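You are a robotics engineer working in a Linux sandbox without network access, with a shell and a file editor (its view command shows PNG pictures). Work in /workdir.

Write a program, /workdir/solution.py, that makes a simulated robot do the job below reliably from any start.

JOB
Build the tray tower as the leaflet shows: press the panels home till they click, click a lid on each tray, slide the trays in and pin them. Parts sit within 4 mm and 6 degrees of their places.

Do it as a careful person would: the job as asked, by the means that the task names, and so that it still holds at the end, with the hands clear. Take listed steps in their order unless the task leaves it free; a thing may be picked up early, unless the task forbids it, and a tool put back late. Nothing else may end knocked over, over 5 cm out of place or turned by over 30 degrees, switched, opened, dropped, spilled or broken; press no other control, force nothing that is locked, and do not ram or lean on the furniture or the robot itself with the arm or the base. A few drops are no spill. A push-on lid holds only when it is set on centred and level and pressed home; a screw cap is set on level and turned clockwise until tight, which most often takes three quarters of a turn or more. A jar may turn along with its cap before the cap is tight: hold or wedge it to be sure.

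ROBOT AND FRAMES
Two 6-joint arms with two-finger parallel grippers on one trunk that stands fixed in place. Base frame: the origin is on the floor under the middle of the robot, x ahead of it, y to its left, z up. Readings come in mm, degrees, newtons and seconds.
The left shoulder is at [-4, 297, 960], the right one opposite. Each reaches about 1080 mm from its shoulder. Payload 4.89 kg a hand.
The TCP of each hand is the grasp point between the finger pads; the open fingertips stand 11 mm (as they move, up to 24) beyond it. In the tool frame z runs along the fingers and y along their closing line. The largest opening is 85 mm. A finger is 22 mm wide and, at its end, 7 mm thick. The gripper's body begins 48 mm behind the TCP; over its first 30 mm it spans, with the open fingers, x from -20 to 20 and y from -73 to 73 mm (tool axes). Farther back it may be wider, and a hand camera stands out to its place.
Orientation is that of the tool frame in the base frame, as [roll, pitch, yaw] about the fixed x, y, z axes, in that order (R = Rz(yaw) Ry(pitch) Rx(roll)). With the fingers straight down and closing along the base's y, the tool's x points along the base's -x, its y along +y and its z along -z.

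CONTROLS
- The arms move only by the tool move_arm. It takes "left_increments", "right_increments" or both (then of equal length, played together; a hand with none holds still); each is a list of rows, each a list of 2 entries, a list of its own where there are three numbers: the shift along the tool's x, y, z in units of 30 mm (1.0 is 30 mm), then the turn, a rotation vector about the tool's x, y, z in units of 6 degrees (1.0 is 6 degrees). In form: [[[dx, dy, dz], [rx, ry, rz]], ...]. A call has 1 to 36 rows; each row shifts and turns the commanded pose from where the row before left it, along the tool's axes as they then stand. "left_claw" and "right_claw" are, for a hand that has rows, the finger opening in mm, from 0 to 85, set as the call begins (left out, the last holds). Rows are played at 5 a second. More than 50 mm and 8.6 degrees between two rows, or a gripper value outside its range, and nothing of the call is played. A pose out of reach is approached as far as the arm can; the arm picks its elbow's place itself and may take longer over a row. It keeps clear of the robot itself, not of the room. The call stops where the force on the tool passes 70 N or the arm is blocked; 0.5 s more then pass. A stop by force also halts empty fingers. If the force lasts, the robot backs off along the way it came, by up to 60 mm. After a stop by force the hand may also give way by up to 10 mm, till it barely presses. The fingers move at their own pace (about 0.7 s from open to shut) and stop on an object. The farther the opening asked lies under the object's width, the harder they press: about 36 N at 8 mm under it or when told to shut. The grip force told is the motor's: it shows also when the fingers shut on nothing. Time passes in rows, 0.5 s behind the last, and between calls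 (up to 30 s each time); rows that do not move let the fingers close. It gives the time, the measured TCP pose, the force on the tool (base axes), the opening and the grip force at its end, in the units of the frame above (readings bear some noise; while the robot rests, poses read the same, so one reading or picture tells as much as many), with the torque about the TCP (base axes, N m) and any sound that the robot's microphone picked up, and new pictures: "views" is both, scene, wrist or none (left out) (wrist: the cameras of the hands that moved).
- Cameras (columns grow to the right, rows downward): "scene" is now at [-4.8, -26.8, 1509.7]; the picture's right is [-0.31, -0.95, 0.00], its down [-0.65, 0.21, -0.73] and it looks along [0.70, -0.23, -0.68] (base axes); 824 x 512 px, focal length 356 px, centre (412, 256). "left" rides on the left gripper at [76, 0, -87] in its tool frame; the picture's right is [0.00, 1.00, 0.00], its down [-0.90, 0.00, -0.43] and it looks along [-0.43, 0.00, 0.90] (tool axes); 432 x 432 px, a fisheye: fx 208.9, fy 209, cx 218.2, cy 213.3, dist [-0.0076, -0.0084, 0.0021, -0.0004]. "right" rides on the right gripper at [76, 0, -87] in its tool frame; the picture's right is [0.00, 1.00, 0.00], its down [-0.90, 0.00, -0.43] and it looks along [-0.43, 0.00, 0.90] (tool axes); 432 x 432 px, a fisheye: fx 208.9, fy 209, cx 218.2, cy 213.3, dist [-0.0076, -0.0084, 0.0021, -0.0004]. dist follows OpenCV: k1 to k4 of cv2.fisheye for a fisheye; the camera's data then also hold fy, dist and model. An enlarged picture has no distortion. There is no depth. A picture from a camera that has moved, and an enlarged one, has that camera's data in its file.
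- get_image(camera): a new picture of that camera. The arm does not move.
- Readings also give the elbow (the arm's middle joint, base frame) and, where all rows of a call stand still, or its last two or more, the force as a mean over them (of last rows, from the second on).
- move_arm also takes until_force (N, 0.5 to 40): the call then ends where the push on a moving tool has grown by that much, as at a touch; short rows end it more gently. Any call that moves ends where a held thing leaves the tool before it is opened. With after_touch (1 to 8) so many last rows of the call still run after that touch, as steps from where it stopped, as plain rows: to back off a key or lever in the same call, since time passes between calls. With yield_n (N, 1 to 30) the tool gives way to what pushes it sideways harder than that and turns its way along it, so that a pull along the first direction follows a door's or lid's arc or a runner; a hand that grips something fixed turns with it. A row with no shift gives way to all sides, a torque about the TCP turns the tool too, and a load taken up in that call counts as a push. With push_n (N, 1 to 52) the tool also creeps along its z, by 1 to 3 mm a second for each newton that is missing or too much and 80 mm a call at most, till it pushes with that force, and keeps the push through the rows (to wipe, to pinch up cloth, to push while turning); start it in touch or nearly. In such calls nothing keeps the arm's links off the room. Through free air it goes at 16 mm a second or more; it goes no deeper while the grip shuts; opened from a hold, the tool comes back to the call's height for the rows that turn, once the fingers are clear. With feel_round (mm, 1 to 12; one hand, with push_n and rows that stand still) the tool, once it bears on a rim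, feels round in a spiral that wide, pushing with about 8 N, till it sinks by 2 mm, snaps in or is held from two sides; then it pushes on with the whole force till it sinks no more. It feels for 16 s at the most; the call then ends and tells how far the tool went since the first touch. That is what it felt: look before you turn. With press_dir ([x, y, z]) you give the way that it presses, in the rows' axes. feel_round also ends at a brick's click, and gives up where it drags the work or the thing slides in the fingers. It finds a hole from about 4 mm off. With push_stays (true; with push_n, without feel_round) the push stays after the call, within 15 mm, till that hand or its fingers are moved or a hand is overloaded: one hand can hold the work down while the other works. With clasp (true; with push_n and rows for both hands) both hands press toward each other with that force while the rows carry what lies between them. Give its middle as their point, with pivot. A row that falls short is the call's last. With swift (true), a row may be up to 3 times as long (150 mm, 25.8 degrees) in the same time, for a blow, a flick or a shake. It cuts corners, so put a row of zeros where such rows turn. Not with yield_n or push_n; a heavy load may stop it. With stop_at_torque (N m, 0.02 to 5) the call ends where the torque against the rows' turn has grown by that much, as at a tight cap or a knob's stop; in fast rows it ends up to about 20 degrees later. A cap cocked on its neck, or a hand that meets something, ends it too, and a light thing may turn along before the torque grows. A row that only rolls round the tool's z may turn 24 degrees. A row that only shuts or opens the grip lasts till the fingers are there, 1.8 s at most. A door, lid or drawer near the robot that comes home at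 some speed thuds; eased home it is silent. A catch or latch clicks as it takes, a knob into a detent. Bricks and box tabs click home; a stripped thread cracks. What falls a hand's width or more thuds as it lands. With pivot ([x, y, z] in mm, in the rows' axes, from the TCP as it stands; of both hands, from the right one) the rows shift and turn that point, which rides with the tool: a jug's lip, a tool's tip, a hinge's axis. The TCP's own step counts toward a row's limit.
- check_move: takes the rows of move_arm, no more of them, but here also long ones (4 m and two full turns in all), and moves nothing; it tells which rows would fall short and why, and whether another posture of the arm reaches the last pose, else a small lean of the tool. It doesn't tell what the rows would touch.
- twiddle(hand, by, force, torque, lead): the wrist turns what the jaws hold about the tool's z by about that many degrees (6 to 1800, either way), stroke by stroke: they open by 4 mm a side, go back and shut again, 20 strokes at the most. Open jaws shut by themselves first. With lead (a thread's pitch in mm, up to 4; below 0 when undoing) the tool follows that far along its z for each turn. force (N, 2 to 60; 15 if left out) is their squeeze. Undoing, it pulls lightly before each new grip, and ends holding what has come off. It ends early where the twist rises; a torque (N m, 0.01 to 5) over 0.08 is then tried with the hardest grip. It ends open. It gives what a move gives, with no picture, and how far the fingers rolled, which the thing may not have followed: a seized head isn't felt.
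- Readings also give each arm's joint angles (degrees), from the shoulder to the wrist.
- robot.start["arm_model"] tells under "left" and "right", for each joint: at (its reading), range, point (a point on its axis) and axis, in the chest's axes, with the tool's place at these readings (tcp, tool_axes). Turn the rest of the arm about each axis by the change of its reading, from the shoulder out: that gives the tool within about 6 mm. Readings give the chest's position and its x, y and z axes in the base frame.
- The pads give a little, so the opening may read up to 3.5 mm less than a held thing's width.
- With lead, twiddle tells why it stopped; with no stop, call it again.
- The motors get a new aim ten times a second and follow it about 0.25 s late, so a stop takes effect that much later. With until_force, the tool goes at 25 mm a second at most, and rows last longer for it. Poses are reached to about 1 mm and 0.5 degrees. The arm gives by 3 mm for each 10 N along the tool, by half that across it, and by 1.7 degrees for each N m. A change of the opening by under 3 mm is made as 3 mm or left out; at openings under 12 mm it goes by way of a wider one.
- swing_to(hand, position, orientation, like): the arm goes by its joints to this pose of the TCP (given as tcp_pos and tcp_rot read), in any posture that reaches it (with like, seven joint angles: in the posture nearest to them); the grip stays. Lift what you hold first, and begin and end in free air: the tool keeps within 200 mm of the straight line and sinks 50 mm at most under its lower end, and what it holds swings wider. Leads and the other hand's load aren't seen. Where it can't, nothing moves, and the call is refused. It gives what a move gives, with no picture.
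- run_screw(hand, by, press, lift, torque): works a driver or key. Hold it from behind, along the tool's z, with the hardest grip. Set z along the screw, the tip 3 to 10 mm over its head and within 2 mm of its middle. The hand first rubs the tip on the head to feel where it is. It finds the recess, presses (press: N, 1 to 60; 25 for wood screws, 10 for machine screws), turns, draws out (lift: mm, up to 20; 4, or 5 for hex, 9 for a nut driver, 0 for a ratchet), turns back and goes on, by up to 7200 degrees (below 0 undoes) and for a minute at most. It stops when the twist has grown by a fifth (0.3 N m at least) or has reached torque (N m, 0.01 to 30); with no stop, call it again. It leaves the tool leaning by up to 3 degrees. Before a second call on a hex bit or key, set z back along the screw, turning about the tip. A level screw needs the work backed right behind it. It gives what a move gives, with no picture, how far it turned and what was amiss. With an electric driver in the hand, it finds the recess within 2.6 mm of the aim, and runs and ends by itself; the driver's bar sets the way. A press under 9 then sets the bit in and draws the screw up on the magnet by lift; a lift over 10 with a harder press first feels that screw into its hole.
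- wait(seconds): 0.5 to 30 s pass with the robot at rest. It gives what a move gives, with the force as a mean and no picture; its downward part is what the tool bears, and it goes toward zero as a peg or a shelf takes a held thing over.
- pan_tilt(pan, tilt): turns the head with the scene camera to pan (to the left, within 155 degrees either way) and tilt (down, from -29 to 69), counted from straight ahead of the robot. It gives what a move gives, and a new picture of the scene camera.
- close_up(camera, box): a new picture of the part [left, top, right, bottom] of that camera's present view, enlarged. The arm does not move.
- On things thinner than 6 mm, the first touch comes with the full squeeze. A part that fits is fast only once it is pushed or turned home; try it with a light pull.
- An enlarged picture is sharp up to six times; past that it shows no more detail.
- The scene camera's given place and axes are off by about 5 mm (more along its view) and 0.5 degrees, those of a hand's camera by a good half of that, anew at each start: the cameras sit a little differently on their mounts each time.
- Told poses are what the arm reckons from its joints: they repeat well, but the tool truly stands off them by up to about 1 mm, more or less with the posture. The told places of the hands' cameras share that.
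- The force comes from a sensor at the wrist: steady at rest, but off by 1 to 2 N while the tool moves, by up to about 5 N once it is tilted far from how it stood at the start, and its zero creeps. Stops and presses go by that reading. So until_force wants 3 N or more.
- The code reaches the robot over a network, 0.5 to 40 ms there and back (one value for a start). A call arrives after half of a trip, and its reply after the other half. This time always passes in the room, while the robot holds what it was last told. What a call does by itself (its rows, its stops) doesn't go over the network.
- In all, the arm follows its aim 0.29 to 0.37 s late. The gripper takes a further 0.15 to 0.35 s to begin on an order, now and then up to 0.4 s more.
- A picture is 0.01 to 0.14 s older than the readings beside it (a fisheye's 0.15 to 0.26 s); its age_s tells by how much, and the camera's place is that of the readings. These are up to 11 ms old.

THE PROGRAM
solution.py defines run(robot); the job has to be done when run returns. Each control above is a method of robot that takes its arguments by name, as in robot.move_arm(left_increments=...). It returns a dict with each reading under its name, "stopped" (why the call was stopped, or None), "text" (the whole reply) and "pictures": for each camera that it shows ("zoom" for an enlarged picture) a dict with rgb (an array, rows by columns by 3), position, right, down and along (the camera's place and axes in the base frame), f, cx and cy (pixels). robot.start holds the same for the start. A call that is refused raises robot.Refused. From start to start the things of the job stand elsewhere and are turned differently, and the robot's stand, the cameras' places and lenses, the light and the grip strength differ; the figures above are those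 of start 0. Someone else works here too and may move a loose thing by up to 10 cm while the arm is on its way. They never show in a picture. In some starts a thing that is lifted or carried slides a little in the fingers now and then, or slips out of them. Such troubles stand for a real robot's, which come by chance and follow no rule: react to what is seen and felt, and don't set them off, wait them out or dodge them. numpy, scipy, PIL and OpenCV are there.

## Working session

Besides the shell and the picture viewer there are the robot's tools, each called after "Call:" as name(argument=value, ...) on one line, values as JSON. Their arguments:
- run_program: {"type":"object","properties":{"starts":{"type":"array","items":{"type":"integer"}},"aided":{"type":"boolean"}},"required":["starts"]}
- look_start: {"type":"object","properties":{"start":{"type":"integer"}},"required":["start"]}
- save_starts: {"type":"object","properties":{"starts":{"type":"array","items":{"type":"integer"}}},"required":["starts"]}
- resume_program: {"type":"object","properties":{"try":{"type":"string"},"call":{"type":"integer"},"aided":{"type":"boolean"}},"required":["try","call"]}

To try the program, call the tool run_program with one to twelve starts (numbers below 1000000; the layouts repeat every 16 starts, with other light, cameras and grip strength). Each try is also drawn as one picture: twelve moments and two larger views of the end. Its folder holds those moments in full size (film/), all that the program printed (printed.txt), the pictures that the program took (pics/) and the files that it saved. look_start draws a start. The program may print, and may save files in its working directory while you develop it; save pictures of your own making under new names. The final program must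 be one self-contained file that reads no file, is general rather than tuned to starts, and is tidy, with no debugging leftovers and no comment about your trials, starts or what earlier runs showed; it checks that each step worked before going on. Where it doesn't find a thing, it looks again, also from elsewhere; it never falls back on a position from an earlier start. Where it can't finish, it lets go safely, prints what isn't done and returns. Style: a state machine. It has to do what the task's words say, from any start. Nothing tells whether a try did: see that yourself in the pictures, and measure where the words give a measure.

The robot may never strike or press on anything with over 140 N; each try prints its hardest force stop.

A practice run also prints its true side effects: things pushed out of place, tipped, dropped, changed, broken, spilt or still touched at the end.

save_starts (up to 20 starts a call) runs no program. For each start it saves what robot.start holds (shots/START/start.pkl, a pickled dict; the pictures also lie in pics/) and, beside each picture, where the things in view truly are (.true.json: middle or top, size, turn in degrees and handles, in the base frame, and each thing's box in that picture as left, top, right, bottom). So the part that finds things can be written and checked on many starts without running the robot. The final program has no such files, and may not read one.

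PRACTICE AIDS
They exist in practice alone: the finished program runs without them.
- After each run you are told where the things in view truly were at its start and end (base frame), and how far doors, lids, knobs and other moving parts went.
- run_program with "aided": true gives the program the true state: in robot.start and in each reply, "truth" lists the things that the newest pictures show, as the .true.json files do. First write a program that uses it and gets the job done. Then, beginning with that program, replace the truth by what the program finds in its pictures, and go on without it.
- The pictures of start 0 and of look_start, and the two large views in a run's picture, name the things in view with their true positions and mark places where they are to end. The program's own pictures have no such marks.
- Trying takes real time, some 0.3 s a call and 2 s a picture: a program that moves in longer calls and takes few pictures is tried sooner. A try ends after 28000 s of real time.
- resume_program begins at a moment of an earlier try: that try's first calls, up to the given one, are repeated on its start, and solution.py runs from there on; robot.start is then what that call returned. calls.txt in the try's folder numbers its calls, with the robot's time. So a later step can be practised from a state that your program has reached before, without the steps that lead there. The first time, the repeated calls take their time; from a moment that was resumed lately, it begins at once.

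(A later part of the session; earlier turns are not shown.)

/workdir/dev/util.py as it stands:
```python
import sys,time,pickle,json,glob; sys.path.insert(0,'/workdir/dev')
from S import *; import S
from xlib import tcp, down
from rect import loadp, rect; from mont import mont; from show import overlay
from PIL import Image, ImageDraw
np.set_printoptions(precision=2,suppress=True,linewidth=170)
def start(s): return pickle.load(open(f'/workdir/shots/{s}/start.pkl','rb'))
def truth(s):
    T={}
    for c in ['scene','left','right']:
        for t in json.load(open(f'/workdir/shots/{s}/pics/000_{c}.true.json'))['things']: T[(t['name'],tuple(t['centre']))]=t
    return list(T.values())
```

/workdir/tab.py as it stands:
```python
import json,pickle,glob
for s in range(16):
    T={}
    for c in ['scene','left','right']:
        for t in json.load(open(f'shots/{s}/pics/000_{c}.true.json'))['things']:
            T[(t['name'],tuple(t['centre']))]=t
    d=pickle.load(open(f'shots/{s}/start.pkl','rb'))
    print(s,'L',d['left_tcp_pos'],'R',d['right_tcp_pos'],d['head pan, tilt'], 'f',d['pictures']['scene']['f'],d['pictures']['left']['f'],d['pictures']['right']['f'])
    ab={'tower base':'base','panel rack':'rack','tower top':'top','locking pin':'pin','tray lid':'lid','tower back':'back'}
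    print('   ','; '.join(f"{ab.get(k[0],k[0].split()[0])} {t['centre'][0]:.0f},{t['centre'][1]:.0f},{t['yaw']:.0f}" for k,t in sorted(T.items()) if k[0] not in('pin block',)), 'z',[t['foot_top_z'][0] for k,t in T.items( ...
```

```bash
cd /workdir; cat src/i_builder.py; cat dev/dbg.py dev/tplan.py dev/v.py dev/world.py
```

```text
# ---------------------------------------------------------------- the state machine

STEPS = PANELS + ("top",) + TRAYS + ("pin",)
HARDEST_PRESS = 56.0
MOST_SETBACKS = 14   # for one step of the leaflet


def make_parts():
    """All things, in the order in which they are best looked for."""
    parts = {name: Thing(name) for name in ("rack", "block") + TRAYS + ("leaflet", "base", "top") + PANELS + ("pin",)}
    parts.update({f"lid {number}": Thing(f"lid {number}", "lid") for number in range(1, len(TRAYS) + 1)})
    for name, offset in IN_HOLDER.items():
        parts[name].put(offset, parts["block" if name == "pin" else "rack"])
    return parts


class Builder:
    """Each state is a method that does one step, checks it and returns the next state, or raises a Setback."""

    def __init__(self, robot):
        self.link = Link(robot)
        self.parts = make_parts()
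        self.room = Room(list(self.parts.values()))
        self.hands = [Hand(name, self.link, self.room) for name in HANDS]
        for hand, other in zip(self.hands, reversed(self.hands)):
            hand.other = other
        self.eyes = Eyes(self.link, self.room, self.parts, self.hands)
        self.planner = Planner(self.room, self.parts, self.hands)
        self.hand = None       # the one at work; the other rests
        self.move = None
        self.retreat = None    # where the hand backs off to if the present step fails
        self.focus = None      # where the present step takes place
        self.misses = 0        # failed tries at the seat with the present hold
        self.setbacks = Counter()

    def run(self):
        state = State.SURVEY
        while state is not State.DONE:
            try:
                debug("--", state.name, self.link.reading["clock"])
                state = getattr(self, state.name.lower())()
            except Setback as setback:
                print(f"{state.name.lower()}: {setback}")
                state = self.after_setback(state)
        undone = [name for name in STEPS if not self.parts[name].fitted]
        print("Not done: " + ", ".join(undone) if undone else "The tray tower is built and pinned.")

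    def step(self):
        """The part that the leaflet asks for next."""
        return next((name for name in STEPS if not self.parts[name].fitted), None)

    def after_setback(self, state):
        task = "finish" if state is State.FINISH else "survey" if state is State.SURVEY else self.step()
        self.setbacks[task] += 1
        if task == "finish":
            return State.FINISH if self.setbacks[task] < 3 else State.DONE
        if task == "survey":
            return State.SURVEY if self.setbacks[task] < 5 else State.DONE
        return State.RECOVER if self.setbacks[task] < MOST_SETBACKS else State.FINISH

    # ---- helpers

    def choose_rest(self, hand):
        """Parks the hand where it hides the least of the table from the head."""
        table, area = self.room.table.place, self.eyes.work_area()
        side = np.sign(hand.foot[1])
        view = copy.copy(self.eyes.scene_lens)

        def hiding(tool):
            view.boxes, view.balls = [], hand.balls(tool)
            return view.hidden(area).mean() + 0.0002 * side * apply(inv(table), tool[:3, 3])[1] * -1

        rests = [flat(*hand.foot[:2], height, heading(table) + side * swing) @ shift(x=out) @ pointing(0)
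                 for swing in range(-40, 70, 8) for out, height in ((380, 1180), (320, 1130))]
        for tool in sorted(rests, key=hiding):
            if self.room.margin(hand, [tool], OPEN) > 12:
                with suppress(NoWay):
                    hand.travel(tool)
                    return tool
        return hand.aim

    def park(self, hand):
        if difference(hand.aim, hand.rest)[0] > 10:
            hand.travel(hand.rest)

    def take_up(self, hand):
        """Makes this the hand at work."""
        self.park(hand.other)
        self.hand = self.planner.favourite = hand
        if not hand.calibrated:
            self.eyes.calibrate(hand)

    def tool_at(self, off=(0, 0, 0)):
        """The tool pose that puts the held thing this far from its seat."""
        return self.move.seat.place(off) @ inv(self.move.thing.offset)

    def gone_in(self):
        """How far the held thing is from its seat, along the seat's axes."""
        seat = self.move.seat
        return (self.move.thing.place[:3, 3] - seat.place()[:3, 3]) @ seat.frame[:3, :3]

    def holding(self):
        return -5 < self.hand.gap - self.move.grasp.width < 3

    def check_hold(self):
        if not self.holding():
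            raise Setback(f"the {self.move.thing.name} is not held as it should be")

    def look_at_seat(self, reach=6.0):
        """Measures the held thing and what it is to go on, in one picture. Tells whether the latter shows."""
        thing, seat, hand, _ = self.move
        shown = [thing] + ([seat.parent.root] if seat.parent else [])
        picture = hand.picture(np.vstack([apply(each.place, each.wire()) for each in shown]))
        self.eyes.see_load(hand, picture)
        return seat.parent is None or self.eyes.locate(seat.parent.root, picture, reach)

    def lose(self, thing):
        self.focus = thing.place[:3, 3]
        thing.put(None)
        raise Setback(f"the {thing.name} is not where it was")

    # ---- states

    def survey(self):
        """Finds the table, takes the arms out of the head's view and looks for all things."""
        tries = self.setbacks["survey"]
        pan, tilt = self.link.robot.start["head pan, tilt"]
        first = self.link.robot.start if not tries else self.link.call("pan_tilt", pan=pan + (12, -12, 25, -25)[tries - 1], tilt=tilt)
        self.eyes.find_table(first["pictures"]["scene"])
        rests = [self.choose_rest(hand) for hand in self.hands]
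        self.eyes.find_table(self.link.picture("scene", None, None))
        self.eyes.scan_scene()
        for hand, rest in zip(self.hands, rests):
            hand.rest = rest
        middle = apply(self.room.table.place, (200, 330, 0))
        self.hand = self.planner.favourite = min(self.hands, key=lambda hand: np.linalg.norm(hand.foot - middle))
        return State.SEARCH

    def search(self):
        """Looks for what is missing from ever new places, then measures what only the head has seen."""
        hand, table = self.hand, self.room.table.place

        def look_over(point):
            if hand.face(np.r_[point[:2], TABLE_HEIGHT], OVERVIEWS):
                self.eyes.review(hand)

        if self.focus is not None:
            look_over(self.focus)
            if self.eyes.lost():
                if not hand.load:
                    self.park(hand)
                self.eyes.scan_scene()
        for spot in itertools.product((170, 380), (400, 180, 650), [0]):
            if any(thing.kind != "leaflet" for thing in self.eyes.lost()):
                look_over(apply(table, spot))
        missing = [thing.name for thing in self.eyes.lost() if thing.kind != "leaflet"]
        if missing:
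            raise Setback("cannot find: " + ", ".join(missing))
        self.take_up(hand)
        for thing in self.eyes.standing():
            if thing.doubt > HAND_DOUBT and not hand.load:
                look_over(thing.place[:3, 3])
        return State.PLAN

    def plan(self):
        """Chooses the next move; with a thing in hand, whether to go on with it or to put it away."""
        if self.hand.load:
            thing, seat, hand, grasp = self.move
            if self.misses >= 3 or self.planner.seat_margin(hand, thing, grasp._replace(tool=inv(thing.offset)), seat) < -3:
                self.planner.note_failure(self.move)
                self.move = self.move._replace(seat=self.planner.put_away(self.move) or seat)
                self.misses = 0
            return State.CARRY
        if self.step() is None:
            return State.FINISH
        move = self.planner.next_move(self.step())
        if move is None:
            raise Setback(f"no hand gets at the {self.step()} part")
        debug("move", move.thing.name, move.seat.parent and move.seat.parent.name, move.hand.name, move.grasp[1:],
              self.planner.pick_margin(move.hand, move.thing, move.grasp), self.planner.seat_margin(move.hand, move.thing, move.grasp, move.seat))
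        self.take_up(move.hand)
        self.move, self.misses = move, 0
        return State.PICK

    def pick(self):
        """Looks at the thing from just over it, takes it and lifts it."""
        thing, _, hand, grasp = self.move
        root = thing.root
        self.focus = thing.place[:3, 3]
        self.planner.note_failure(self.move)
        hand.travel(shift(z=HOVER) @ thing.place @ grasp.tool, grasp.opening)
        if not self.eyes.locate(root, hand.picture(apply(root.place, root.wire()))):
            self.lose(root)
        if self.planner.pick_margin(hand, thing, grasp) < -2:
            return State.PLAN
        tool = thing.place @ grasp.tool
        self.retreat = shift(z=HOVER) @ tool
        hand.play(line(hand.aim, self.retreat, 10) + line(self.retreat, shift(z=35) @ tool, 10), still=0)
        if hand.play(line(hand.aim, tool, 5), until_force=8):
            raise Setback(f"the fingers meet something on their way down to the {thing.name}")
        hand.settle(tool, (0, 0, 0))
        hand.play([], gap=0, free=False)
        debug("grip", hand.gap, hand.force)
        self.check_hold()
        x, _, z, _, tilt, _ = to_twist(inv(tool) @ hand.place)
        way_out = (0, 0, HOVER) if thing.parent is not self.parts["base"] else root.place[:3, 1] * (TRAY_ENTRY - 12) + (0, 0, 2)
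        thing.put(inv(grasp.tool @ from_twist(np.array([x, 0, z, 0, tilt, 0]))), hand)
        hand.load, self.retreat = thing, None
        if hand.slide_by(way_out, 8):
            raise Setback(f"the {thing.name} does not come up")
        debug("lift", hand.gap, hand.force)
        self.check_hold()
        self.planner.forget_failure(self.move)
        return State.CARRY

    def carry(self):
        """Brings the thing up to its seat, looking at both on the way."""
        thing, seat, hand, _ = self.move
        self.focus = seat.place()[:3, 3]
        hand.travel(self.tool_at(seat.lead_in[0]))
        self.check_hold()
        if not self.look_at_seat():
            self.lose(seat.parent.root)
        for off in seat.lead_in[1:]:
            self.retreat = self.tool_at(seat.lead_in[0])
            if hand.play(line(hand.aim, self.retreat, 10) + line(self.retreat, self.tool_at(off), 8)):
                raise Setback(f"the {thing.name} does not get to its seat")
            self.check_hold()
            self.look_at_seat(reach=3)
        return seat.action

    def press(self):
        """Sets the thing on straight and presses, step by step, until it clicks."""
        thing, seat, hand, _ = self.move
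        hand.settle(self.tool_at((0, 0, seat.lead_in[-1][2] - 2)), thing.offset[:3, 3])
        clicks, unloaded = self.link.clicks, hand.force
        while True:
            hand.slide_by((0, 0, -np.clip(self.gone_in()[2] - 2, 3, 5)), 1.5)
            height, push = self.gone_in()[2], np.linalg.norm(hand.force - unloaded)
            debug("press", self.gone_in(), hand.force - unloaded, hand.gap, self.link.clicks - clicks)
            self.check_hold()
            if self.link.clicks > clicks and height < 4:
                return State.RELEASE
            if push > (HARDEST_PRESS if height < 5 else 12) or height < -12:
                self.misses += 1
                raise Setback(f"the {thing.name} does not click home")

    def slide(self):
        """Slides the tray along its rails until it meets the back."""
        thing, seat, hand, _ = self.move
        base = seat.parent
        hand.settle(self.tool_at(seat.lead_in[-1]), apply(thing.offset, (0, 44, 0)))
        self.retreat, unloaded = self.tool_at((0, TRAY_ENTRY - 12, 3)), hand.force
        for off in ((0, TRAY_ENTRY + 32, 2.5), (0, 2.5, 1)):
            before = base.place
            stopped = hand.slide_by(base.place[:3, :3] @ (off - self.gone_in()), 5, until_force=7, still=2)
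            debug("slide", self.gone_in(), (hand.force - unloaded) @ base.place[:3, :3], stopped)
            self.check_hold()
            if off[1] < 0:
                self.eyes.locate(base, hand.picture(apply(base.place, base.wire())), reach=20)
            if (stopped and self.gone_in()[1] < -2) or difference(before, base.place)[0] > 6:
                self.misses += 1
                raise Setback(f"the {thing.name} tray catches in the tower")
        return State.RELEASE

    def thread(self):
        """Lowers the pin through the handles, feeling round where it catches."""
        thing, seat, hand, _ = self.move
        hand.settle(self.tool_at((0, 0, 130)), thing.offset[:3, 3])
        self.retreat = self.tool_at(seat.lead_in[0])
        for x, y in ((0, 0), (0, -1.5), (0, 1.5), (1.5, 0), (-1.5, 0), (0, -3), (0, 3), (3, 0), (-3, 0)):
            if x or y:
                hand.play(line(hand.aim, self.tool_at((x, y, self.gone_in()[2] + 4)), 2), free=False)
            stopped = hand.slide_by((0, 0, -self.gone_in()[2] - 3), 4, until_force=6)
            debug("thread", self.gone_in(), hand.force, stopped)
            self.check_hold()
            if self.gone_in()[2] < 3:
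                return State.RELEASE
        self.misses += 1
        raise Setback("the pin does not go through")

    def lay(self):
        """Lowers the thing until the table or its holder bears it."""
        thing, seat, hand, _ = self.move
        self.retreat = self.tool_at(seat.lead_in[-1])
        hand.settle(self.retreat if seat.parent else self.tool_at((0, 0, 20)), thing.offset[:3, 3])
        hand.slide_by((0, 0, -self.gone_in()[2] - 1), 3, until_force=9 if thing.kind == "base" else 5)
        debug("lay", self.gone_in(), hand.force)
        if self.gone_in()[2] > 5:
            self.misses += 3
            raise Setback(f"the {thing.name} meets something as it is put down")
        return State.RELEASE

    def release(self):
        """Eases off, opens and draws the hand clear."""
        thing, seat, hand, grasp = self.move
        hand.play(line(hand.aim, hand.place, 5), free=False)
        hand.play([], gap=grasp.width + 10, free=False)
        thing.put(seat.offset if seat.parent else levelled(thing.place), seat.parent)
        hand.load, self.retreat = None, None
        hand.play(line(hand.aim, shift(*(seat.frame[:3, :3] @ seat.way_out)) @ hand.aim, 10))
        return State.CHECK

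    def check(self):
        """Looks whether the thing has stayed where it was let go."""
        thing, seat, hand, _ = self.move
        root = thing.root
        picture = hand.picture(apply(root.place, root.wire()))
        if seat.action is State.SLIDE:
            self.eyes.locate(root, picture, members=[member for member in root.members()][:-len(thing.members())])
            fit = Fit(thing.members(), thing.place, [picture], (1, 8, 1, 0.1, 0.5, 1), self.room.boxes(thing.family(), 0.5))
            off = to_twist(inv(thing.place) @ fit.place)
            debug("tray", off, fit.quality, fit.count, fit.spread, fit=fit)
            if fit.quality > SURE and off[1] < -2:
                thing.put(seat.offset @ shift(y=off[1]), root)
                raise Setback(f"the {thing.name} tray stands out of the tower")
        else:
            self.eyes.locate(root, picture)
        thing.fitted = seat.parent is self.parts["base"]
        return State.PLAN

    def recover(self):
        """Backs the hand off and takes stock of what it holds."""
        hand, retreat = self.hand, self.retreat
        self.retreat = None
        if hand.load and not self.holding():
            self.focus = hand.load.place[:3, 3]
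            hand.load.put(None)
            hand.load = None
        if self.move and not hand.load:
            hand.play([], gap=max(self.move.grasp.opening, hand.gap + 8), free=False)
        if retreat is not None:
            hand.play(line(hand.aim, retreat, 8))
        if hand.load and 0 < self.misses < 3 and not self.eyes.lost():
            return State.PLAN
        return State.SEARCH

    def finish(self):
        """Puts down what the hand may still hold, and takes the hands clear."""
        hand = self.hand
        if self.retreat is not None:
            self.recover()
        if hand.load:
            seat = self.planner.put_away(self.move)
            if seat is None:
                raise Setback(f"there is no place to put the {hand.load.name} down")
            self.move = self.move._replace(seat=seat)
            self.carry()
            self.lay()
            self.release()
        self.park(hand)
        return State.DONE


def run(robot):
    Builder(robot).run()


import pickle, time as _t
np.set_printoptions(precision=2, suppress=True, linewidth=220)
_n = [0]
def debug(*a, fit=None):
    tag = ''
    if fit is not None:
        pic = fit.pictures[0]
        if not hasattr(pic, 'tag'):
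            _n[0] += 1; pic.tag = _n[0]; pic.fits = []
        pic.fits.append(dict(name=a[:2], place=fit.place, members=[(next(k for k, v in SHAPES.items() if v is s), o) for s, o in fit.members],
                             blockers=[(b.frame, b.half) for b in fit.blockers], play=fit.play, mount=fit.mount, prior=getattr(fit, 'prior', None)))
        d = {k: v for k, v in pic.__dict__.items() if k != 'boxes'}
        d['rgb'] = pic.rgb.astype('uint8'); d['boxes'] = [(b.frame, b.half) for b in pic.boxes]
        pickle.dump(d, open(f'f{pic.tag:03d}.pkl', 'wb')); tag = f'#{pic.tag}.{len(pic.fits)-1}'
    print('  ', *[f'{x:.2f}' if isinstance(x, (float, np.floating)) else x for x in a], tag, flush=True)
_fi = Fit.__init__
def _init(self, members, place, *a, **k):
    self.prior = place; _fi(self, members, place, *a, **k)
Fit.__init__ = _init
_call = Link.call
def _c(self, control, **k):
    r = _call(self, control, **k)
    ex = [l for l in r['text'].split('\n') if l.startswith('heard')]
    if ex or (r.get('stopped') and 'until_force' not in k): print('     *', control, r.get('stopped'), ex)
    return r
Link.call = _c
from world import *
class FakeRobot:
    Refused=RuntimeError
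    def __init__(s,st): s.start=st
def statics(s):
    import os
    fn=f'/workdir/dev/stat{s}.pkl'
    if os.path.exists(fn): return pickle.load(open(fn,'rb'))
    d=zp(s+16,'zoom'); p=pic(d,arms(s)); L=layout(s); A=[];B=[]
    for n in (*TRAYS,'base','top'):
        f=Fit(SHAPES[n],L[n],[p],(30,30,8,.1,.1,4))
        if f.quality>.6: A.append(L[n][:3,3]); B.append(p.project(f.place[:3,3]))
    def res(x):
        p.frame=p.told@from_twist(x); return np.r_[(p.project(np.array(A))-B).ravel(),x/[5,5,12,.5,.5,.5]*.5]
    res(least_squares(res,np.zeros(6)).x)
    T=Fit(SHAPES['table'],d['table'],[p],(25,25,.1,.1,.1,2)).place
    bl=[b.placed(v,2) for k,v in L.items() for b in SHAPES[k.rstrip('0123')].boxes]+[b.placed(L['rack']@IN_HOLDER[n],4) for n in PANELS for b in SHAPES[n].boxes]
    G=Finder(p,T,bl).find([(SHAPES['leaflet'],EYE)],swing=35)
    if G is None: print('no leaflet',s); G=T@flat(455,480,0,0)
    pickle.dump((T,G),open(fn,'wb')); return T,G
def world(s):
    link=Link(FakeRobot(start(s))); parts=make_parts(); room=Room(list(parts.values()))
    T,G=statics(s); room.table.put(T); parts['leaflet'].put(G)
    for k,v in layout(s).items(): parts[k if k[:3]!='lid' else f'lid {int(k[3])+1}'].put(v)
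    hands=[Hand(h,link,room) for h in HANDS]; hands[0].other,hands[1].other=hands[::-1]
    return link,parts,room,hands
def describe(m,pl):
    t=m.thing.place@m.grasp.tool; lean=np.degrees(np.arcsin(-m.grasp.tool[2,0]))
    where=m.seat.parent.name if m.seat.parent else 'TABLE(%.0f,%.0f)'%(np.linalg.norm(m.seat.offset[:2,3]-m.thing.place[:2,3]),wrap(heading(m.seat.offset)-heading(m.thing.place)))
    return f"{m.thing.name}>{where} {m.hand.name[0]} w{m.grasp.width} l{lean:.0f} m{min(pl.pick_margin(m.hand,m.thing,m.grasp),99):.0f}/{min(pl.seat_margin(m.hand,m.thing,m.grasp,m.seat),99):.0f}"
def why(room,hand,tool,gap,load=None,beside=()):
    j,sp,b=hand.arm.solve(tool[None]); lo,hi=hand.arm.limits.T; ot=apply(inv(room.table.place),b[0,:,:3]); r=b[0,:,3]
    t=dict(joint=3*np.minimum(j-lo-4,hi-j-4).min(),reach=sp[0]-7,swing=3*(62-abs(j[0,4]-90)),wall=(ot[:,1]-r-7).min(),tab=(ot[:,2]-r-12).min())
    if min(t.values())>-25:
        t['bare']=room.margin(hand,[tool],gap,load,ignore=room.things)
        for x in room.things:
            m=room.margin(hand,[tool],gap,load,ignore=[y for y in room.things if y is not x],beside=beside)
            if m<t['bare']: t[x.name]=m
    k=min(t,key=t.get); return f'{k}{t[k]:.0f}'
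if __name__=='__main__':
  for s in map(int,sys.argv[1:]):
    link,parts,room,hands=world(s); T=room.table.place
    for h,out,off,z in ((hands[0],380,55 if heading(T)>20 else 30,1200),(hands[1],380,8,1200)):
        P=flat(h.foot[0],h.foot[1],z,heading(T)+off)@shift(x=out); y=apply(inv(T),P[:3,3])[1]; P=T@shift(y=max(0,230-y))@inv(T)@P
        h.rest=shift(*P[:3,3])@pointing(heading(T)); h.aim=h.rest
    pl=Planner(room,parts,hands); pl.favourite=min(hands,key=lambda h:np.linalg.norm(h.foot-apply(T,(200,330,0)))); pl.favourite.calibrated=True; out=[]; t0=time.time()
    for name in (*PANELS,'top',*TRAYS,'pin'):
        for k in range(6):
            t1=time.time(); m=pl.next_move(name)
            if m is None: out.append(f'{name} NONE!!!'); parts[name].put(IN_TOWER[name],parts['base']); parts[name].fitted=True; break
            ok=room.route(m.hand,m.hand.aim,shift(z=HOVER)@m.thing.place@m.grasp.tool,m.grasp.opening,None)
            out.append(describe(m,pl)+('' if ok else ' NOWAY!!!')+(f' [{time.time()-t1:.0f}s]' if time.time()-t1>3 else ''))
            m.thing.put(m.seat.offset,m.seat.parent); pl.favourite=m.hand; m.hand.calibrated=True; m.hand.other.aim=m.hand.other.rest; m.hand.aim=m.seat.place(m.seat.way_out)@m.grasp.tool
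            if m.seat.parent is parts['base']: m.thing.fitted=True; break
    print(s,f'{time.time()-t0:.0f}s','; '.join(out),flush=True)
"""v.py RUN n n n : overlays of the fits saved by dbg.py"""
from util import *
def mkbox(f,h): return Box(*[(-x,x) for x in h],f)
def loadf(run,n):
    d=pickle.load(open(glob.glob(f'/workdir/runs/{run}*/f{n:03d}.pkl')[0],'rb')); p=Picture.__new__(Picture); p.__dict__.update(d)
    p.rgb=p.rgb.astype('float32'); p.boxes=[mkbox(*b) for b in d['boxes']]; return p
def asfit(p,k):
    g=p.fits[k]; f=Fit.__new__(Fit); f.members=[(SHAPES[n],o) for n,o in g['members']]; f.place=g['place']; f.pictures=[p]
    f.blockers=[mkbox(*b) for b in g['blockers']]; f.mount=g['mount']; f.play=g['play']; f.prior=g['prior']; return f
def refit(p,k,play=None,prior=None,**o):
    f=asfit(p,k); P=f.prior if prior is None else prior
    return Fit(f.members,P,[p],f.play if play is None else play,f.blockers,frame=P@f.mount,**o)
def draw(fits,zoom=1.5,gamma=.7,label=''):
    pic=fits[0].pictures[0]; im=(255*(pic.rgb/255)**gamma).astype('uint8'); im=cv2.resize(im,None,fx=zoom,fy=zoom,interpolation=cv2.INTER_CUBIC)
    for f in fits:
        for t in f.traces(2):
            o,c=t.offsets()
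            for p,a,b,ol in zip(t.pixels,o,c,t.outline):
                col=((0,255,0) if ol else (0,200,255)) if abs(a)<1.2 and b>.5 else (255,0,0); q=(p+.5)*zoom-.5
                cv2.circle(im,(int(q[0]*16),int(q[1]*16)),18,col,-1,cv2.LINE_AA,4)
    cv2.putText(im,label,(4,16),0,.55,(255,255,0),1); return Image.fromarray(im)
if __name__=='__main__':
    ims=[]; run=sys.argv[1]
    for a in sys.argv[2:]:
        if '_' in a: run=a; continue
        p=loadf(run,int(a)); ims.append(draw([asfit(p,k) for k in range(len(p.fits))],1.25,label=run+' '+a))
    mont(ims,'/workdir/m0.png',3 if len(ims)!=4 else 2)
from util import *
def zp(s,n):
    return pickle.load(open(glob.glob(f'/workdir/runs/01[12]_start{s}/z_{n}.pkl')[0],'rb'))
def poses(tr):
    """truth list -> dict name -> pose"""
    P={}; k=0
    for t in tr:
        n=t['name']; c=t['centre']; F=flat(c[0],c[1],740,t['yaw'])
        if n=='tower base': P['base']=F
        elif n=='tower top': P['top']=F@shift(y=-4.25)
        elif n=='tray lid': P[f'lid{k}']=F; k+=1
        elif 'drill tray' in n: P[n.split()[0]]=F@shift(y=15)
        elif n=='tower back': P['rack']=F
        elif n=='locking pin': P['block']=F
    return P
def layout(s): return poses(truth(s%16))
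def pic(d,arms=None):
    boxes=[];balls=None
    if 'T' in d: boxes=[b.placed(d['T'],1.5) for b in gripper_boxes(d['gap'])[:-1]]
    elif arms:
        boxes=[b.placed(T,4) for T,g in d['hands'].values() for b in gripper_boxes(g)]
        balls=np.vstack([arms[h].solve(T)[2]+(0,0,0,8) for h,(T,g) in d['hands'].items()])
    return Picture(d,EYE,boxes,balls)
def arms(s):
    st=start(s%16); return {h:Arm(st['arm_model'][h],np.array(st['chest position'])) for h in HANDS}
```

```bash
cd /workdir; ls runs; ls runs/013*/ | head -30; cut -c1-220 runs/013*/printed.txt | head -150; python3 tab.py 2>/dev/null | head -40
```

```text
002_start2
003_start2
004_start2
005_start2
006_start2
007_start2
008_start2
009_start2
010_start2
011_start16
011_start17
011_start18
011_start19
011_start20
011_start21
011_start22
011_start23
012_start24
012_start25
012_start26
012_start27
012_start28
012_start29
012_start30
012_start31
013_start34
calls.txt
f001.pkl
f002.pkl
f003.pkl
f004.pkl
f005.pkl
f006.pkl
f007.pkl
f008.pkl
f009.pkl
f010.pkl
f011.pkl
f012.pkl
f013.pkl
f014.pkl
f015.pkl
f016.pkl
f017.pkl
f018.pkl
f019.pkl
f020.pkl
f021.pkl
f022.pkl
f023.pkl
f024.pkl
f025.pkl
f026.pkl
f027.pkl
f028.pkl
f029.pkl
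   -- SURVEY 0.00 
   table 1.26 1.00 
   table 1.50 1.00 
   find rack (array([782.55,  85.85]), np.float64(-74.86246715452567)) 
   find block (array([576.  , 131.32]), np.float64(161.2281161724608)) 
   find green (array([ 621.46, -409.38]), np.float64(-89.19905698171347)) 
   find yellow (array([ 563.21, -175.48]), np.float64(67.94458910800458)) 
   find red (array([ 630.19, -496.98]), np.float64(-90.24089357815501)) 
   find blue (array([ 604.12, -331.94]), np.float64(-83.97410277822924)) 
   find leaflet (array([954.76, -65.67]), np.float64(-1.9701468400217916)) 
   find base (array([ 773.11, -139.25]), np.float64(-82.7806509533041)) 
   find top (array([637.83,  29.95]), np.float64(93.54496364589549)) 
   find lid 1 (array([ 875.86, -389.13]), np.float64(108.33133318748959)) 
   find lid 2 (array([ 756.06, -414.34]), np.float64(-171.25124962336966)) 
   find lid 3 (array([ 823.32, -288.33]), np.float64(74.50473283901407)) 
   find lid 4 (array([ 886.81, -497.42]), np.float64(-179.06741362853907)) 
   -- SEARCH 13.30 
   cal 0 15 1.00 348 #1.0
   cal 0 42 1.00 387 #2.0
   cal 80 28 1.00 403 #3.0
   cal -80 28 1.00 403 #4.0
   cal 40 20 1.00 403 #5.0
   calibrated right [-1.13  2.1  -0.22  0.12 -0.07 -0.21  0.22  1.91 -0.58  0.15] 0.96 
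   locate rack [ 9.09 -0.51 -0.09 -0.01 -0.   -0.78] 0.80 856 [0.14 0.16 0.1 ] #6.0
   locate block [-1.4   4.86 -0.29  0.    0.   -0.76] 0.92 178 [0.45 0.32 0.69] #6.1
   locate leaflet [ -1.99 -11.71   2.33  -0.01  -0.01  -0.45] 1.00 84 [0.78 0.65 0.21] #6.2
   locate base [ 0.31  0.55 -0.78  0.02  0.01 -0.01] 1.00 442 [0.25 0.18 0.16] #6.3
   locate top [-7.22  0.64  0.54  0.   -0.   -0.75] 1.00 206 [0.14 0.19 0.28] #6.4
   locate table [-11.74  -6.11  -0.04  -0.    -0.    -0.72] 0.98 101 [1.78 1.69 0.11] #6.5
   locate green [11.15 -6.87 -0.56 -0.    0.   -0.3 ] 0.74 136 [0.46 0.68 0.33] #7.0
   locate yellow [-8.45 -0.46 -1.03  0.    0.   -0.54] 0.67 135 [0.92 0.55 0.49] #7.1
   locate red [13.15 -6.82 -0.42  0.    0.   -0.68] 0.60 134 [0.79 0.51 0.48] #7.2
   locate blue [ 9.32 -5.75  0.48  0.   -0.   -0.44] 0.86 137 [0.23 0.38 0.31] #7.3
   locate base [-0.69 -1.03  1.15 -0.02 -0.   -0.01] 0.80 442 [0.37 0.67 0.25] #7.4
   locate lid 2 [ 5.61 12.96 -0.81 -0.   -0.01 -0.76] 1.00 96 [1.   0.62 0.86] #7.5
   locate lid 3 [-12.58  -1.42  -0.76   0.01   0.    -0.93] 1.00 96 [0.58 1.33 0.74] #7.6
   find lid 3 (array([ 820.51, -300.91]), np.float64(73.51979062600007)) 
   locate lid 4 [ 4.01 16.13 -0.33 -0.01 -0.   -0.54] 1.00 65 [2.01 0.95 1.49] #7.7
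   find lid 4 (array([ 882.8 , -513.39]), np.float64(-179.52869088699904)) 
   locate table [-12.37  -5.76   0.02  -0.     0.02  -0.66] 0.81 156 [0.67 1.4  0.12] #7.8
   locate green [0.21 2.17 0.34 0.   0.   0.23] 0.93 92 [0.49 0.59 0.43] #8.0
   locate red [-0.13  1.4  -0.1   0.    0.   -0.1 ] 0.91 121 [0.74 0.62 0.4 ] #8.1
   locate lid 1 [-13.58   6.8   -0.45   0.    -0.    -0.65] 1.00 96 [0.49 0.41 0.54] #8.2
   locate lid 2 [-0.31  0.22  0.09 -0.    0.01 -0.01] 1.00 96 [0.21 0.46 0.48] #8.3
   locate lid 3 [ 0.07 -1.16 -0.7   0.    0.    0.12] 1.00 96 [0.21 0.34 0.45] #8.4
   locate lid 4 [-2.26  0.49 -0.89 -0.   -0.01 -0.14] 1.00 96 [0.57 0.85 0.63] #8.5
   locate table [-0.04 -6.76 -0.01  0.   -0.   -0.56] 0.99 97 [26.    1.55  0.14] #8.6
   -- PLAN 55.80 
   move back base right (10, 6, 24, 1.0) 23.02 75.48 
   -- PICK 55.80 
   locate rack [-0.45 -0.11 -0.18  0.04 -0.05 -0.03] 0.92 587 [0.07 0.06 0.04] #9.0
   grip 5.90 [0.  0.2 0.2] 
   lift 5.90 [ 0.2 -0.3 -1. ] 
   -- CARRY 71.40 
   load back [-0.36  0.25  0.21  0.16  0.22  0.06] 0.98 124 [0.53 0.18 1.09 0.1  0.26 0.33] #10.0
   locate base [ 0.22  0.19 -0.49  0.   -0.04  0.06] 1.00 360 [0.07 0.08 0.07] #10.1
   load back [-0.66 -0.07  0.64 -0.03  0.05  0.  ] 0.98 124 [0.72 0.18 1.57 0.1  0.34 0.33] #11.0
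   locate base [ 0.07  0.48 -0.09  0.   -0.    0.01] 1.00 359 [0.07 0.08 0.06] #11.1
   -- PRESS 78.20 
   press [-0.1  -0.17  9.47] [0.4 0.1 0. ] 5.90 0 
   press [-0.17  0.14  5.07] [0.7 0.5 0.3] 5.90 0 
   press [-0.16  0.24  1.77] [0.5 0.1 0.2] 5.90 0 
   press [-0.25  0.35  1.17] [ 0.2 -0.4  4.2] 5.90 0 
     * move_arm None ['heard: snap']
   press [ 0.52 -0.35  0.06] [-1.  -0.3  7.7] 5.90 1 
   -- RELEASE 86.30 
   -- CHECK 90.60 
   locate base [ 0.55 -0.51  0.38 -0.01 -0.03 -0.03] 0.92 498 [0.05 0.06 0.05] #12.0
   -- PLAN 90.60 
   move purple base right (0, 6, 24, 0.0) 32.93 66.19 
   -- PICK 90.60 
   locate rack [ 0.01  0.51  0.06 -0.01  0.08  0.08] 0.72 701 [0.11 0.07 0.05] #13.0
   grip 5.90 [-0.6  0.   0.7] 
   lift 5.90 [-0.4  0.2 -0.6] 
   -- CARRY 103.10 
   load purple [-2.59  0.23 -0.57  0.02  1.29 -0.06] 0.54 162 [1.01 0.15 1.28 0.07 0.5  0.23] #14.0
   locate base [-0.    0.11 -0.07 -0.03  0.15 -0.08] 1.00 315 [0.07 0.07 0.07] #14.1
   load purple [ 2.05 -0.08  0.47 -0.03 -0.9  -0.03] 0.56 164 [0.68 0.14 0.43 0.07 0.35 0.23] #15.0
   locate base [ 0.26  0.1   0.52  0.01 -0.03 -0.  ] 1.00 270 [0.07 0.08 0.07] #15.1
   -- PRESS 108.50 
   press [-0.39 -0.2   9.88] [-0.1  0.4 -0.3] 5.90 0 
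   press [-0.26 -0.01  5.38] [0.1 0.8 0.3] 5.90 0 
   press [-0.33  0.21  1.88] [0.4 0.3 0.5] 5.90 0 
   press [-0.14  0.18  1.28] [ 0.  -0.1  3.5] 5.90 0 
   press [-0.22  0.29  1.08] [-0.8 -0.1  8.7] 5.90 0 
     * move_arm None ['heard: snap']
   press [-0.56 -0.16 -0.12] [-2.  -0.7 13.4] 5.90 1 
   -- RELEASE 122.20 
   -- CHECK 126.60 
   locate base [-0.67 -0.57 -0.04 -0.07 -0.04 -0.05] 0.85 508 [0.06 0.07 0.05] #16.0
   -- PLAN 126.60 
   move teal base right (10, 6, 24, 1.0) 18.33 64.08 
   -- PICK 126.60 
   locate rack [-0.31 -0.2   0.85 -0.02  0.03  0.03] 0.81 514 [0.07 0.06 0.04] #17.0
   grip 5.90 [-0.2  0.   0.8] 
   lift 5.90 [ 0.3  0.4 -0.8] 
   -- CARRY 142.20 
   load teal [-0.77 -0.01  2.44  0.12 -0.81  0.25] 0.81 169 [0.25 0.12 0.47 0.08 0.18 0.19] #18.0
   locate base [ 0.41 -0.02 -0.24  0.01 -0.04 -0.03] 0.89 393 [0.08 0.13 0.08] #18.1
   load teal [ 0.52  0.   -0.47 -0.09  0.02  0.03] 0.74 169 [0.3  0.14 0.53 0.08 0.27 0.21] #19.0
   locate base [-0.4  -0.25  0.2   0.07  0.02  0.16] 0.95 376 [0.08 0.07 0.08] #19.1
   -- PRESS 146.90 
   press [0.31 0.33 9.89] [ 0.8 -1.5  0. ] 5.90 0 
   press [-0.44  0.73  5.4 ] [-0.9 -0.5  1. ] 5.90 0 
   press [0.08 0.89 2.19] [-0.7 -0.9  2. ] 5.90 0 
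   press [0.21 1.08 0.19] [-0.3 -1.   3.3] 5.90 0 
   press [ 0.32  1.17 -0.01] [-1.6 -1.4  8.1] 5.90 0 
     * move_arm None ['heard: snap']
   press [ 0.03  1.78 -0.9 ] [-2.8 -1.4 12. ] 5.90 1 
   -- RELEASE 160.40 
   -- CHECK 164.80 
   locate base [-0.56 -0.55 -0.09 -0.05  0.06  0.  ] 0.86 600 [0.07 0.07 0.05] #20.0
   -- PLAN 164.80 
   move top base right (0, 14, 32, 0.0) 27.23 24.30 
   -- PICK 164.80 
   locate top [-0.23  0.21 -0.48 -0.04  0.    0.04] 1.00 206 [0.03 0.05 0.07] #21.0
   grip 14.00 [-0.4  0.   0. ] 
   lift 14.00 [-0.3  0.2 -1.3] 
   -- CARRY 187.90 
   load top [ 0.28  0.3  -0.26 -0.1  -0.22 -0.02] 0.87 160 [0.1  0.22 0.13 0.32 0.19 0.13] #22.0
   locate base [-0.22  0.44 -0.2   0.03 -0.11  0.19] 0.99 314 [0.11 0.09 0.13] #22.1
   load top [ 0.02 -0.03 -0.32  0.03  0.    0.08] 0.92 161 [0.09 0.22 0.13 0.32 0.19 0.12] #23.0
   locate base [-0.01 -0.04  0.06 -0.02  0.01 -0.03] 0.96 295 [0.11 0.08 0.13] #23.1
   -- PRESS 199.20 
   press [-0.08  0.84  7.12] [-0.9  0.6  0.2] 14.00 0 
   press [0.01 0.42 2.22] [-1.   0.1  2.3] 14.00 0 
   press [-0.05  0.55  2.02] [-1.9 -0.4  6.8] 14.00 0 
   press [-0.07  0.45  1.92] [-2.7 -1.  12.6] 14.00 0 
   press [0.1  0.5  1.92] [-3.7 -0.8 18.4] 14.00 0 
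   press [0.08 0.4  1.82] [-4.8 -1.3 24.1] 14.00 0 
     * move_arm None ['heard: snap']
   press [0.15 0.09 0.92] [-5.8 -1.9 27.7] 14.00 1 
   -- RELEASE 213.70 
   -- CHECK 218.30 
   locate base [ 0.01  0.15  0.52  0.09  0.11 -0.15] 0.96 489 [0.1  0.07 0.08] #24.0
   -- PLAN 218.30 
   move green None right (10, 33, 48, 3.0) 9.49 25.13 
   -- PICK 218.30 
   locate green [ 1.1  -1.26 -0.1   0.02  0.02 -0.19] 0.98 135 [0.11 0.08 0.1 ] #25.0
   grip 33.20 [-0.8  0.5  1. ] 
   lift 33.20 [-0.9 -0.4 -0.4] 
   -- CARRY 265.10 
   load green [ 0.15  0.16  0.74 -0.25  0.44 -0.3 ] 0.94 79 [0.3  0.21 0.46 0.24 0.43 0.18] #26.0
   -- LAY 268.30 
   lay [-0.34 -0.34 -0.31] [-0.9 -0.6  2.1] 
   -- RELEASE 276.00 
   -- CHECK 280.30 
   locate green [-0.63 -0.17 -0.38  0.02  0.01 -0.33] 0.98 135 [0.09 0.07 0.1 ] #27.0
   -- PLAN 280.30 
   move lid 3 green right (0, 12, 28, 0.0) 18.66 22.00 
0 L [560.3, 10.0, 1034.4] R [485.6, -465.8, 1001.6] [-18.3, 42.9] f 356.3 208.9 208.9
    blue 724,-393,-87; green 726,-479,-80; pin 689,86,-82; rack 855,51,-85; purple 862,-31,-85; red 711,-582,95; teal 848,133,-85; back 855,51,-85; base 738,-205,90; top 702,-75,76; lid 894,-189,-97; lid 900,-315,-114; lid 918,-520,163; lid 1006,-549,-2; yellow 698,-318,-88 z [740.0]
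1 L [315.5, 789.0, 1002.2] R [559.3, 33.3, 1061.9] [30.6, 45.8] f 422.2 208.9 208.9
    blue 698,286,-41; green 752,204,-53; pin 349,574,-17; rack 496,707,-53; purple 546,641,-53; red 786,77,-31; roof 233,986,-45; teal 447,773,-53; back 496,707,-53; base 639,518,-39; top 459,407,-49; lid 738,452,-38; lid 807,398,-49; lid 894,333,-29; lid 980,287,138; yellow 606,316,149 z [740.0]
2 L [545.0, 130.2, 998.8] R [411.2, -381.0, 1004.4] [-8.6, 46.3] f 313.8 208.9 208.9
    blue 585,-344,-84; green 601,-421,-89; pin 576,125,-109; rack 785,77,-76; purple 805,-3,-76; red 609,-510,-91; teal 764,157,-76; back 785,77,-76; base 773,-150,-83; top 633,22,93; lid 753,-429,8; lid 822,-302,-106; lid 874,-405,108; lid 885,-514,-180; yellow 574,-188,65 z [740.0]
3 L [468.1, -76.5, 1037.0] R [408.2, -589.2, 982.3] [-25.6, 44.4] f 332.3 208.9 208.9
    blue 554,-700,-9; green 613,-580,-86; pin 689,-82,-62; purple 830,-227,-82; red 701,-729,-74; teal 808,-63,-82; back 819,-145,-82; base 748,-346,-84; top 582,-188,6; lid 691,-470,-79; lid 830,-553,-69; lid 832,-461,-85; lid 842,-681,-60; yellow 583,-417,-15 z [740.0]
4 L [641.0, 89.5, 999.6] R [465.4, -409.0, 997.0] [-15.7, 44.4] f 392.8 208.9 208.9
    blue 616,-405,-98; green 667,-485,-90; pin 656,82,-71; rack 820,18,-79; purple 835,-63,-79; red 595,-568,94; teal 805,99,-79; back 820,18,-79; base 748,-193,-82; top 654,-47,111; lid 742,-313,-87; lid 818,-567,-124; lid 864,-476,-92; lid 889,-401,-86; yellow 580,-274,76 z [740.0]
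5 L [552.8, 91.6, 1011.0] R [521.2, -419.5, 1031.4] [-11.3, 43.6] f 342.4 208.9 208.9
    blue 656,-374,-88; green 694,-458,-86; pin 611,64,-106; rack 881,59,-97; purple 871,-23,-97; red 692,-564,82; teal 891,141,-97; back 881,59,-97; base 797,-143,-90; top 638,-108,-151; lid 827,-354,-113; lid 868,-245,-89; lid 871,-497,-146; lid 986,-352,126; yellow 629,-237,83 z [740.0]
6 L [559.6, -25.3, 1028.7] R [548.6, -447.4, 1065.0] [-17.5, 44.3] f 311.2 208.9 208.9
    blue 678,-445,81; green 729,-536,-90; pin 690,30,-63; rack 864,-4,-93; purple 860,-86,-93; red 699,-637,-87; teal 867,79,-93; back 864,-4,-93; base 822,-223,-109; top 639,-96,-108; lid 795,-362,97; lid 815,-450,-86; lid 898,-532,-94; lid 913,-624,-105; yellow 638,-321,134 z [740.0]
7 L [642.3, 77.0, 997.9] R [415.0, -376.3, 999.9] [-12.3, 46.3] f 337.7 208.9 208.9
    blue 629,-363,90; green 670,-446,-91; pin 664,158,-103; rack 783,83,-86; purple 788,0,-86; red 563,-534,-92; teal 778,165,-86; back 783,83,-86; base 749,-136,-95; top 595,15,44; lid 811,-444,-94; lid 853,-265,-179; lid 908,-395,-2; lid 953,-532,90; yellow 684,-264,-70 z [740.0]
8 L [640.8, 89.0, 982.3] R [451.2, -408.0, 1072.7] [-13.9, 43.9] f 396.1 208.9 208.9
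    blue 638,-354,-90; green 656,-430,-89; pin 613,85,-88; rack 836,71,-89; purple 836,-11,-89; red 649,-530,61; teal 835,154,-89; back 836,71,-89; base 823,-122,87; top 629,-83,-164; lid 795,-359,-68; lid 801,-249,-80; lid 914,-417,-95; lid 976,-521,-30; yellow 618,-249,74 z [740.0]
9 L [556.3, 66.7, 1036.1] R [425.0, -365.3, 1086.4] [-9.6, 45.6] f 353.9 208.9 208.9
    blue 630,-341,-113; green 747,-448,-89; pin 611,106,-107; rack 792,30,-103; purple 773,-51,-103; red 605,-446,-105; teal 811,110,-103; back 792,30,-103; base 819,-205,19; top 593,-28,-23; lid 573,-165,90; lid 826,-351,-88; lid 864,-540,-174; lid 954,-541,3; yellow 678,-215,8 z [740.0]
10 L [559.9, 33.3, 1066.7] R [405.9, -385.7, 1066.7] [-11.5, 45.8] f 340.7 208.9 208.9
    blue 654,-331,4; green 684,-442,-91; pin 670,142,-66; rack 814,75,-102; purple 796,-6,-102; red 590,-538,-119; teal 832,155,-102; back 814,75,-102; base 814,-170,7; top 590,10,-100; lid 654,-122,153; lid 748,-334,-78; lid 868,-392,-14; lid 884,-502,-102; yellow 567,-221,96 z [740.0]
11 L [554.6, 80.9, 1057.7] R [490.2, -457.5, 984.0] [-15.6, 44.0] f 313.2 208.9 208.9
    blue 684,-406,9; green 675,-535,-104; pin 624,49,-52; rack 816,-2,-77; purple 835,-83,-77; red 720,-654,64; teal 797,78,-77; back 816,-2,-77; base 773,-217,-75; top 603,-102,-158; lid 575,-301,85; lid 824,-524,-86; lid 878,-429,-91; lid 968,-532,8; yellow 852,-349,101 z [740.0]
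12 L [644.8, 47.3, 986.8] R [431.9, -357.0, 1066.7] [-11.8, 44.4] f 307.1 208.9 208.9
    blue 767,-334,-85; green 754,-422,-92; pin 701,119,-76; rack 850,97,-82; purple 862,15,-82; red 795,-514,-75; teal 839,179,-82; back 850,97,-82; base 786,-127,-76; top 626,-30,-86; lid 635,-412,170; lid 899,-257,-106; lid 912,-359,-10; lid 990,-505,2; yellow 679,-255,90 z [740.0]
13 L [473.5, -29.8, 1013.2] R [542.3, -566.9, 1032.3] [-27.4, 45.7] f 316.8 208.9 208.9
    blue 660,-445,-92; green 601,-532,95; pin 644,31,-85; rack 817,-55,-90; purple 816,-137,-90; red 635,-628,77; teal 817,28,-90; back 817,-55,-90; base 717,-252,-93; top 639,-79,113; lid 569,-344,33; lid 811,-491,-111; lid 812,-591,-64; lid 843,-396,-89; yellow 697,-362,-93 z [740.0]
14 L [559.9, 24.9, 1088.5] R [437.2, -350.8, 1052.1] [-19.4, 46.8] f 309.9 208.9 208.9
    blue 615,-402,105; green 584,-503,-86; pin 650,102,-54; rack 799,43,-81; purple 812,-38,-81; red 626,-579,-89; teal 786,125,-81; back 799,43,-81; base 693,-191,-100; top 625,-21,-78; lid 769,-583,-76; lid 771,-397,-79; lid 809,-488,-81; lid 845,-309,-92; yellow 667,-315,-90 z [740.0]
15 L [434.2, 479.5, 1036.0] R [560.7, 23.8, 1034.2] [30.4, 45.3] f 340.6 208.9 208.9
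    blue 1038,433,50; green 815,270,-45; pin 392,578,-79; rack 552,750,-30; purple 624,710,-30; red 818,146,142; teal 480,791,-30; back 552,750,-30; base 693,564,-42; top 498,499,113; lid 599,422,-5; lid 774,451,-55; lid 873,413,-62; lid 940,271,-18; yellow 674,319,-1 z [740.0]
```

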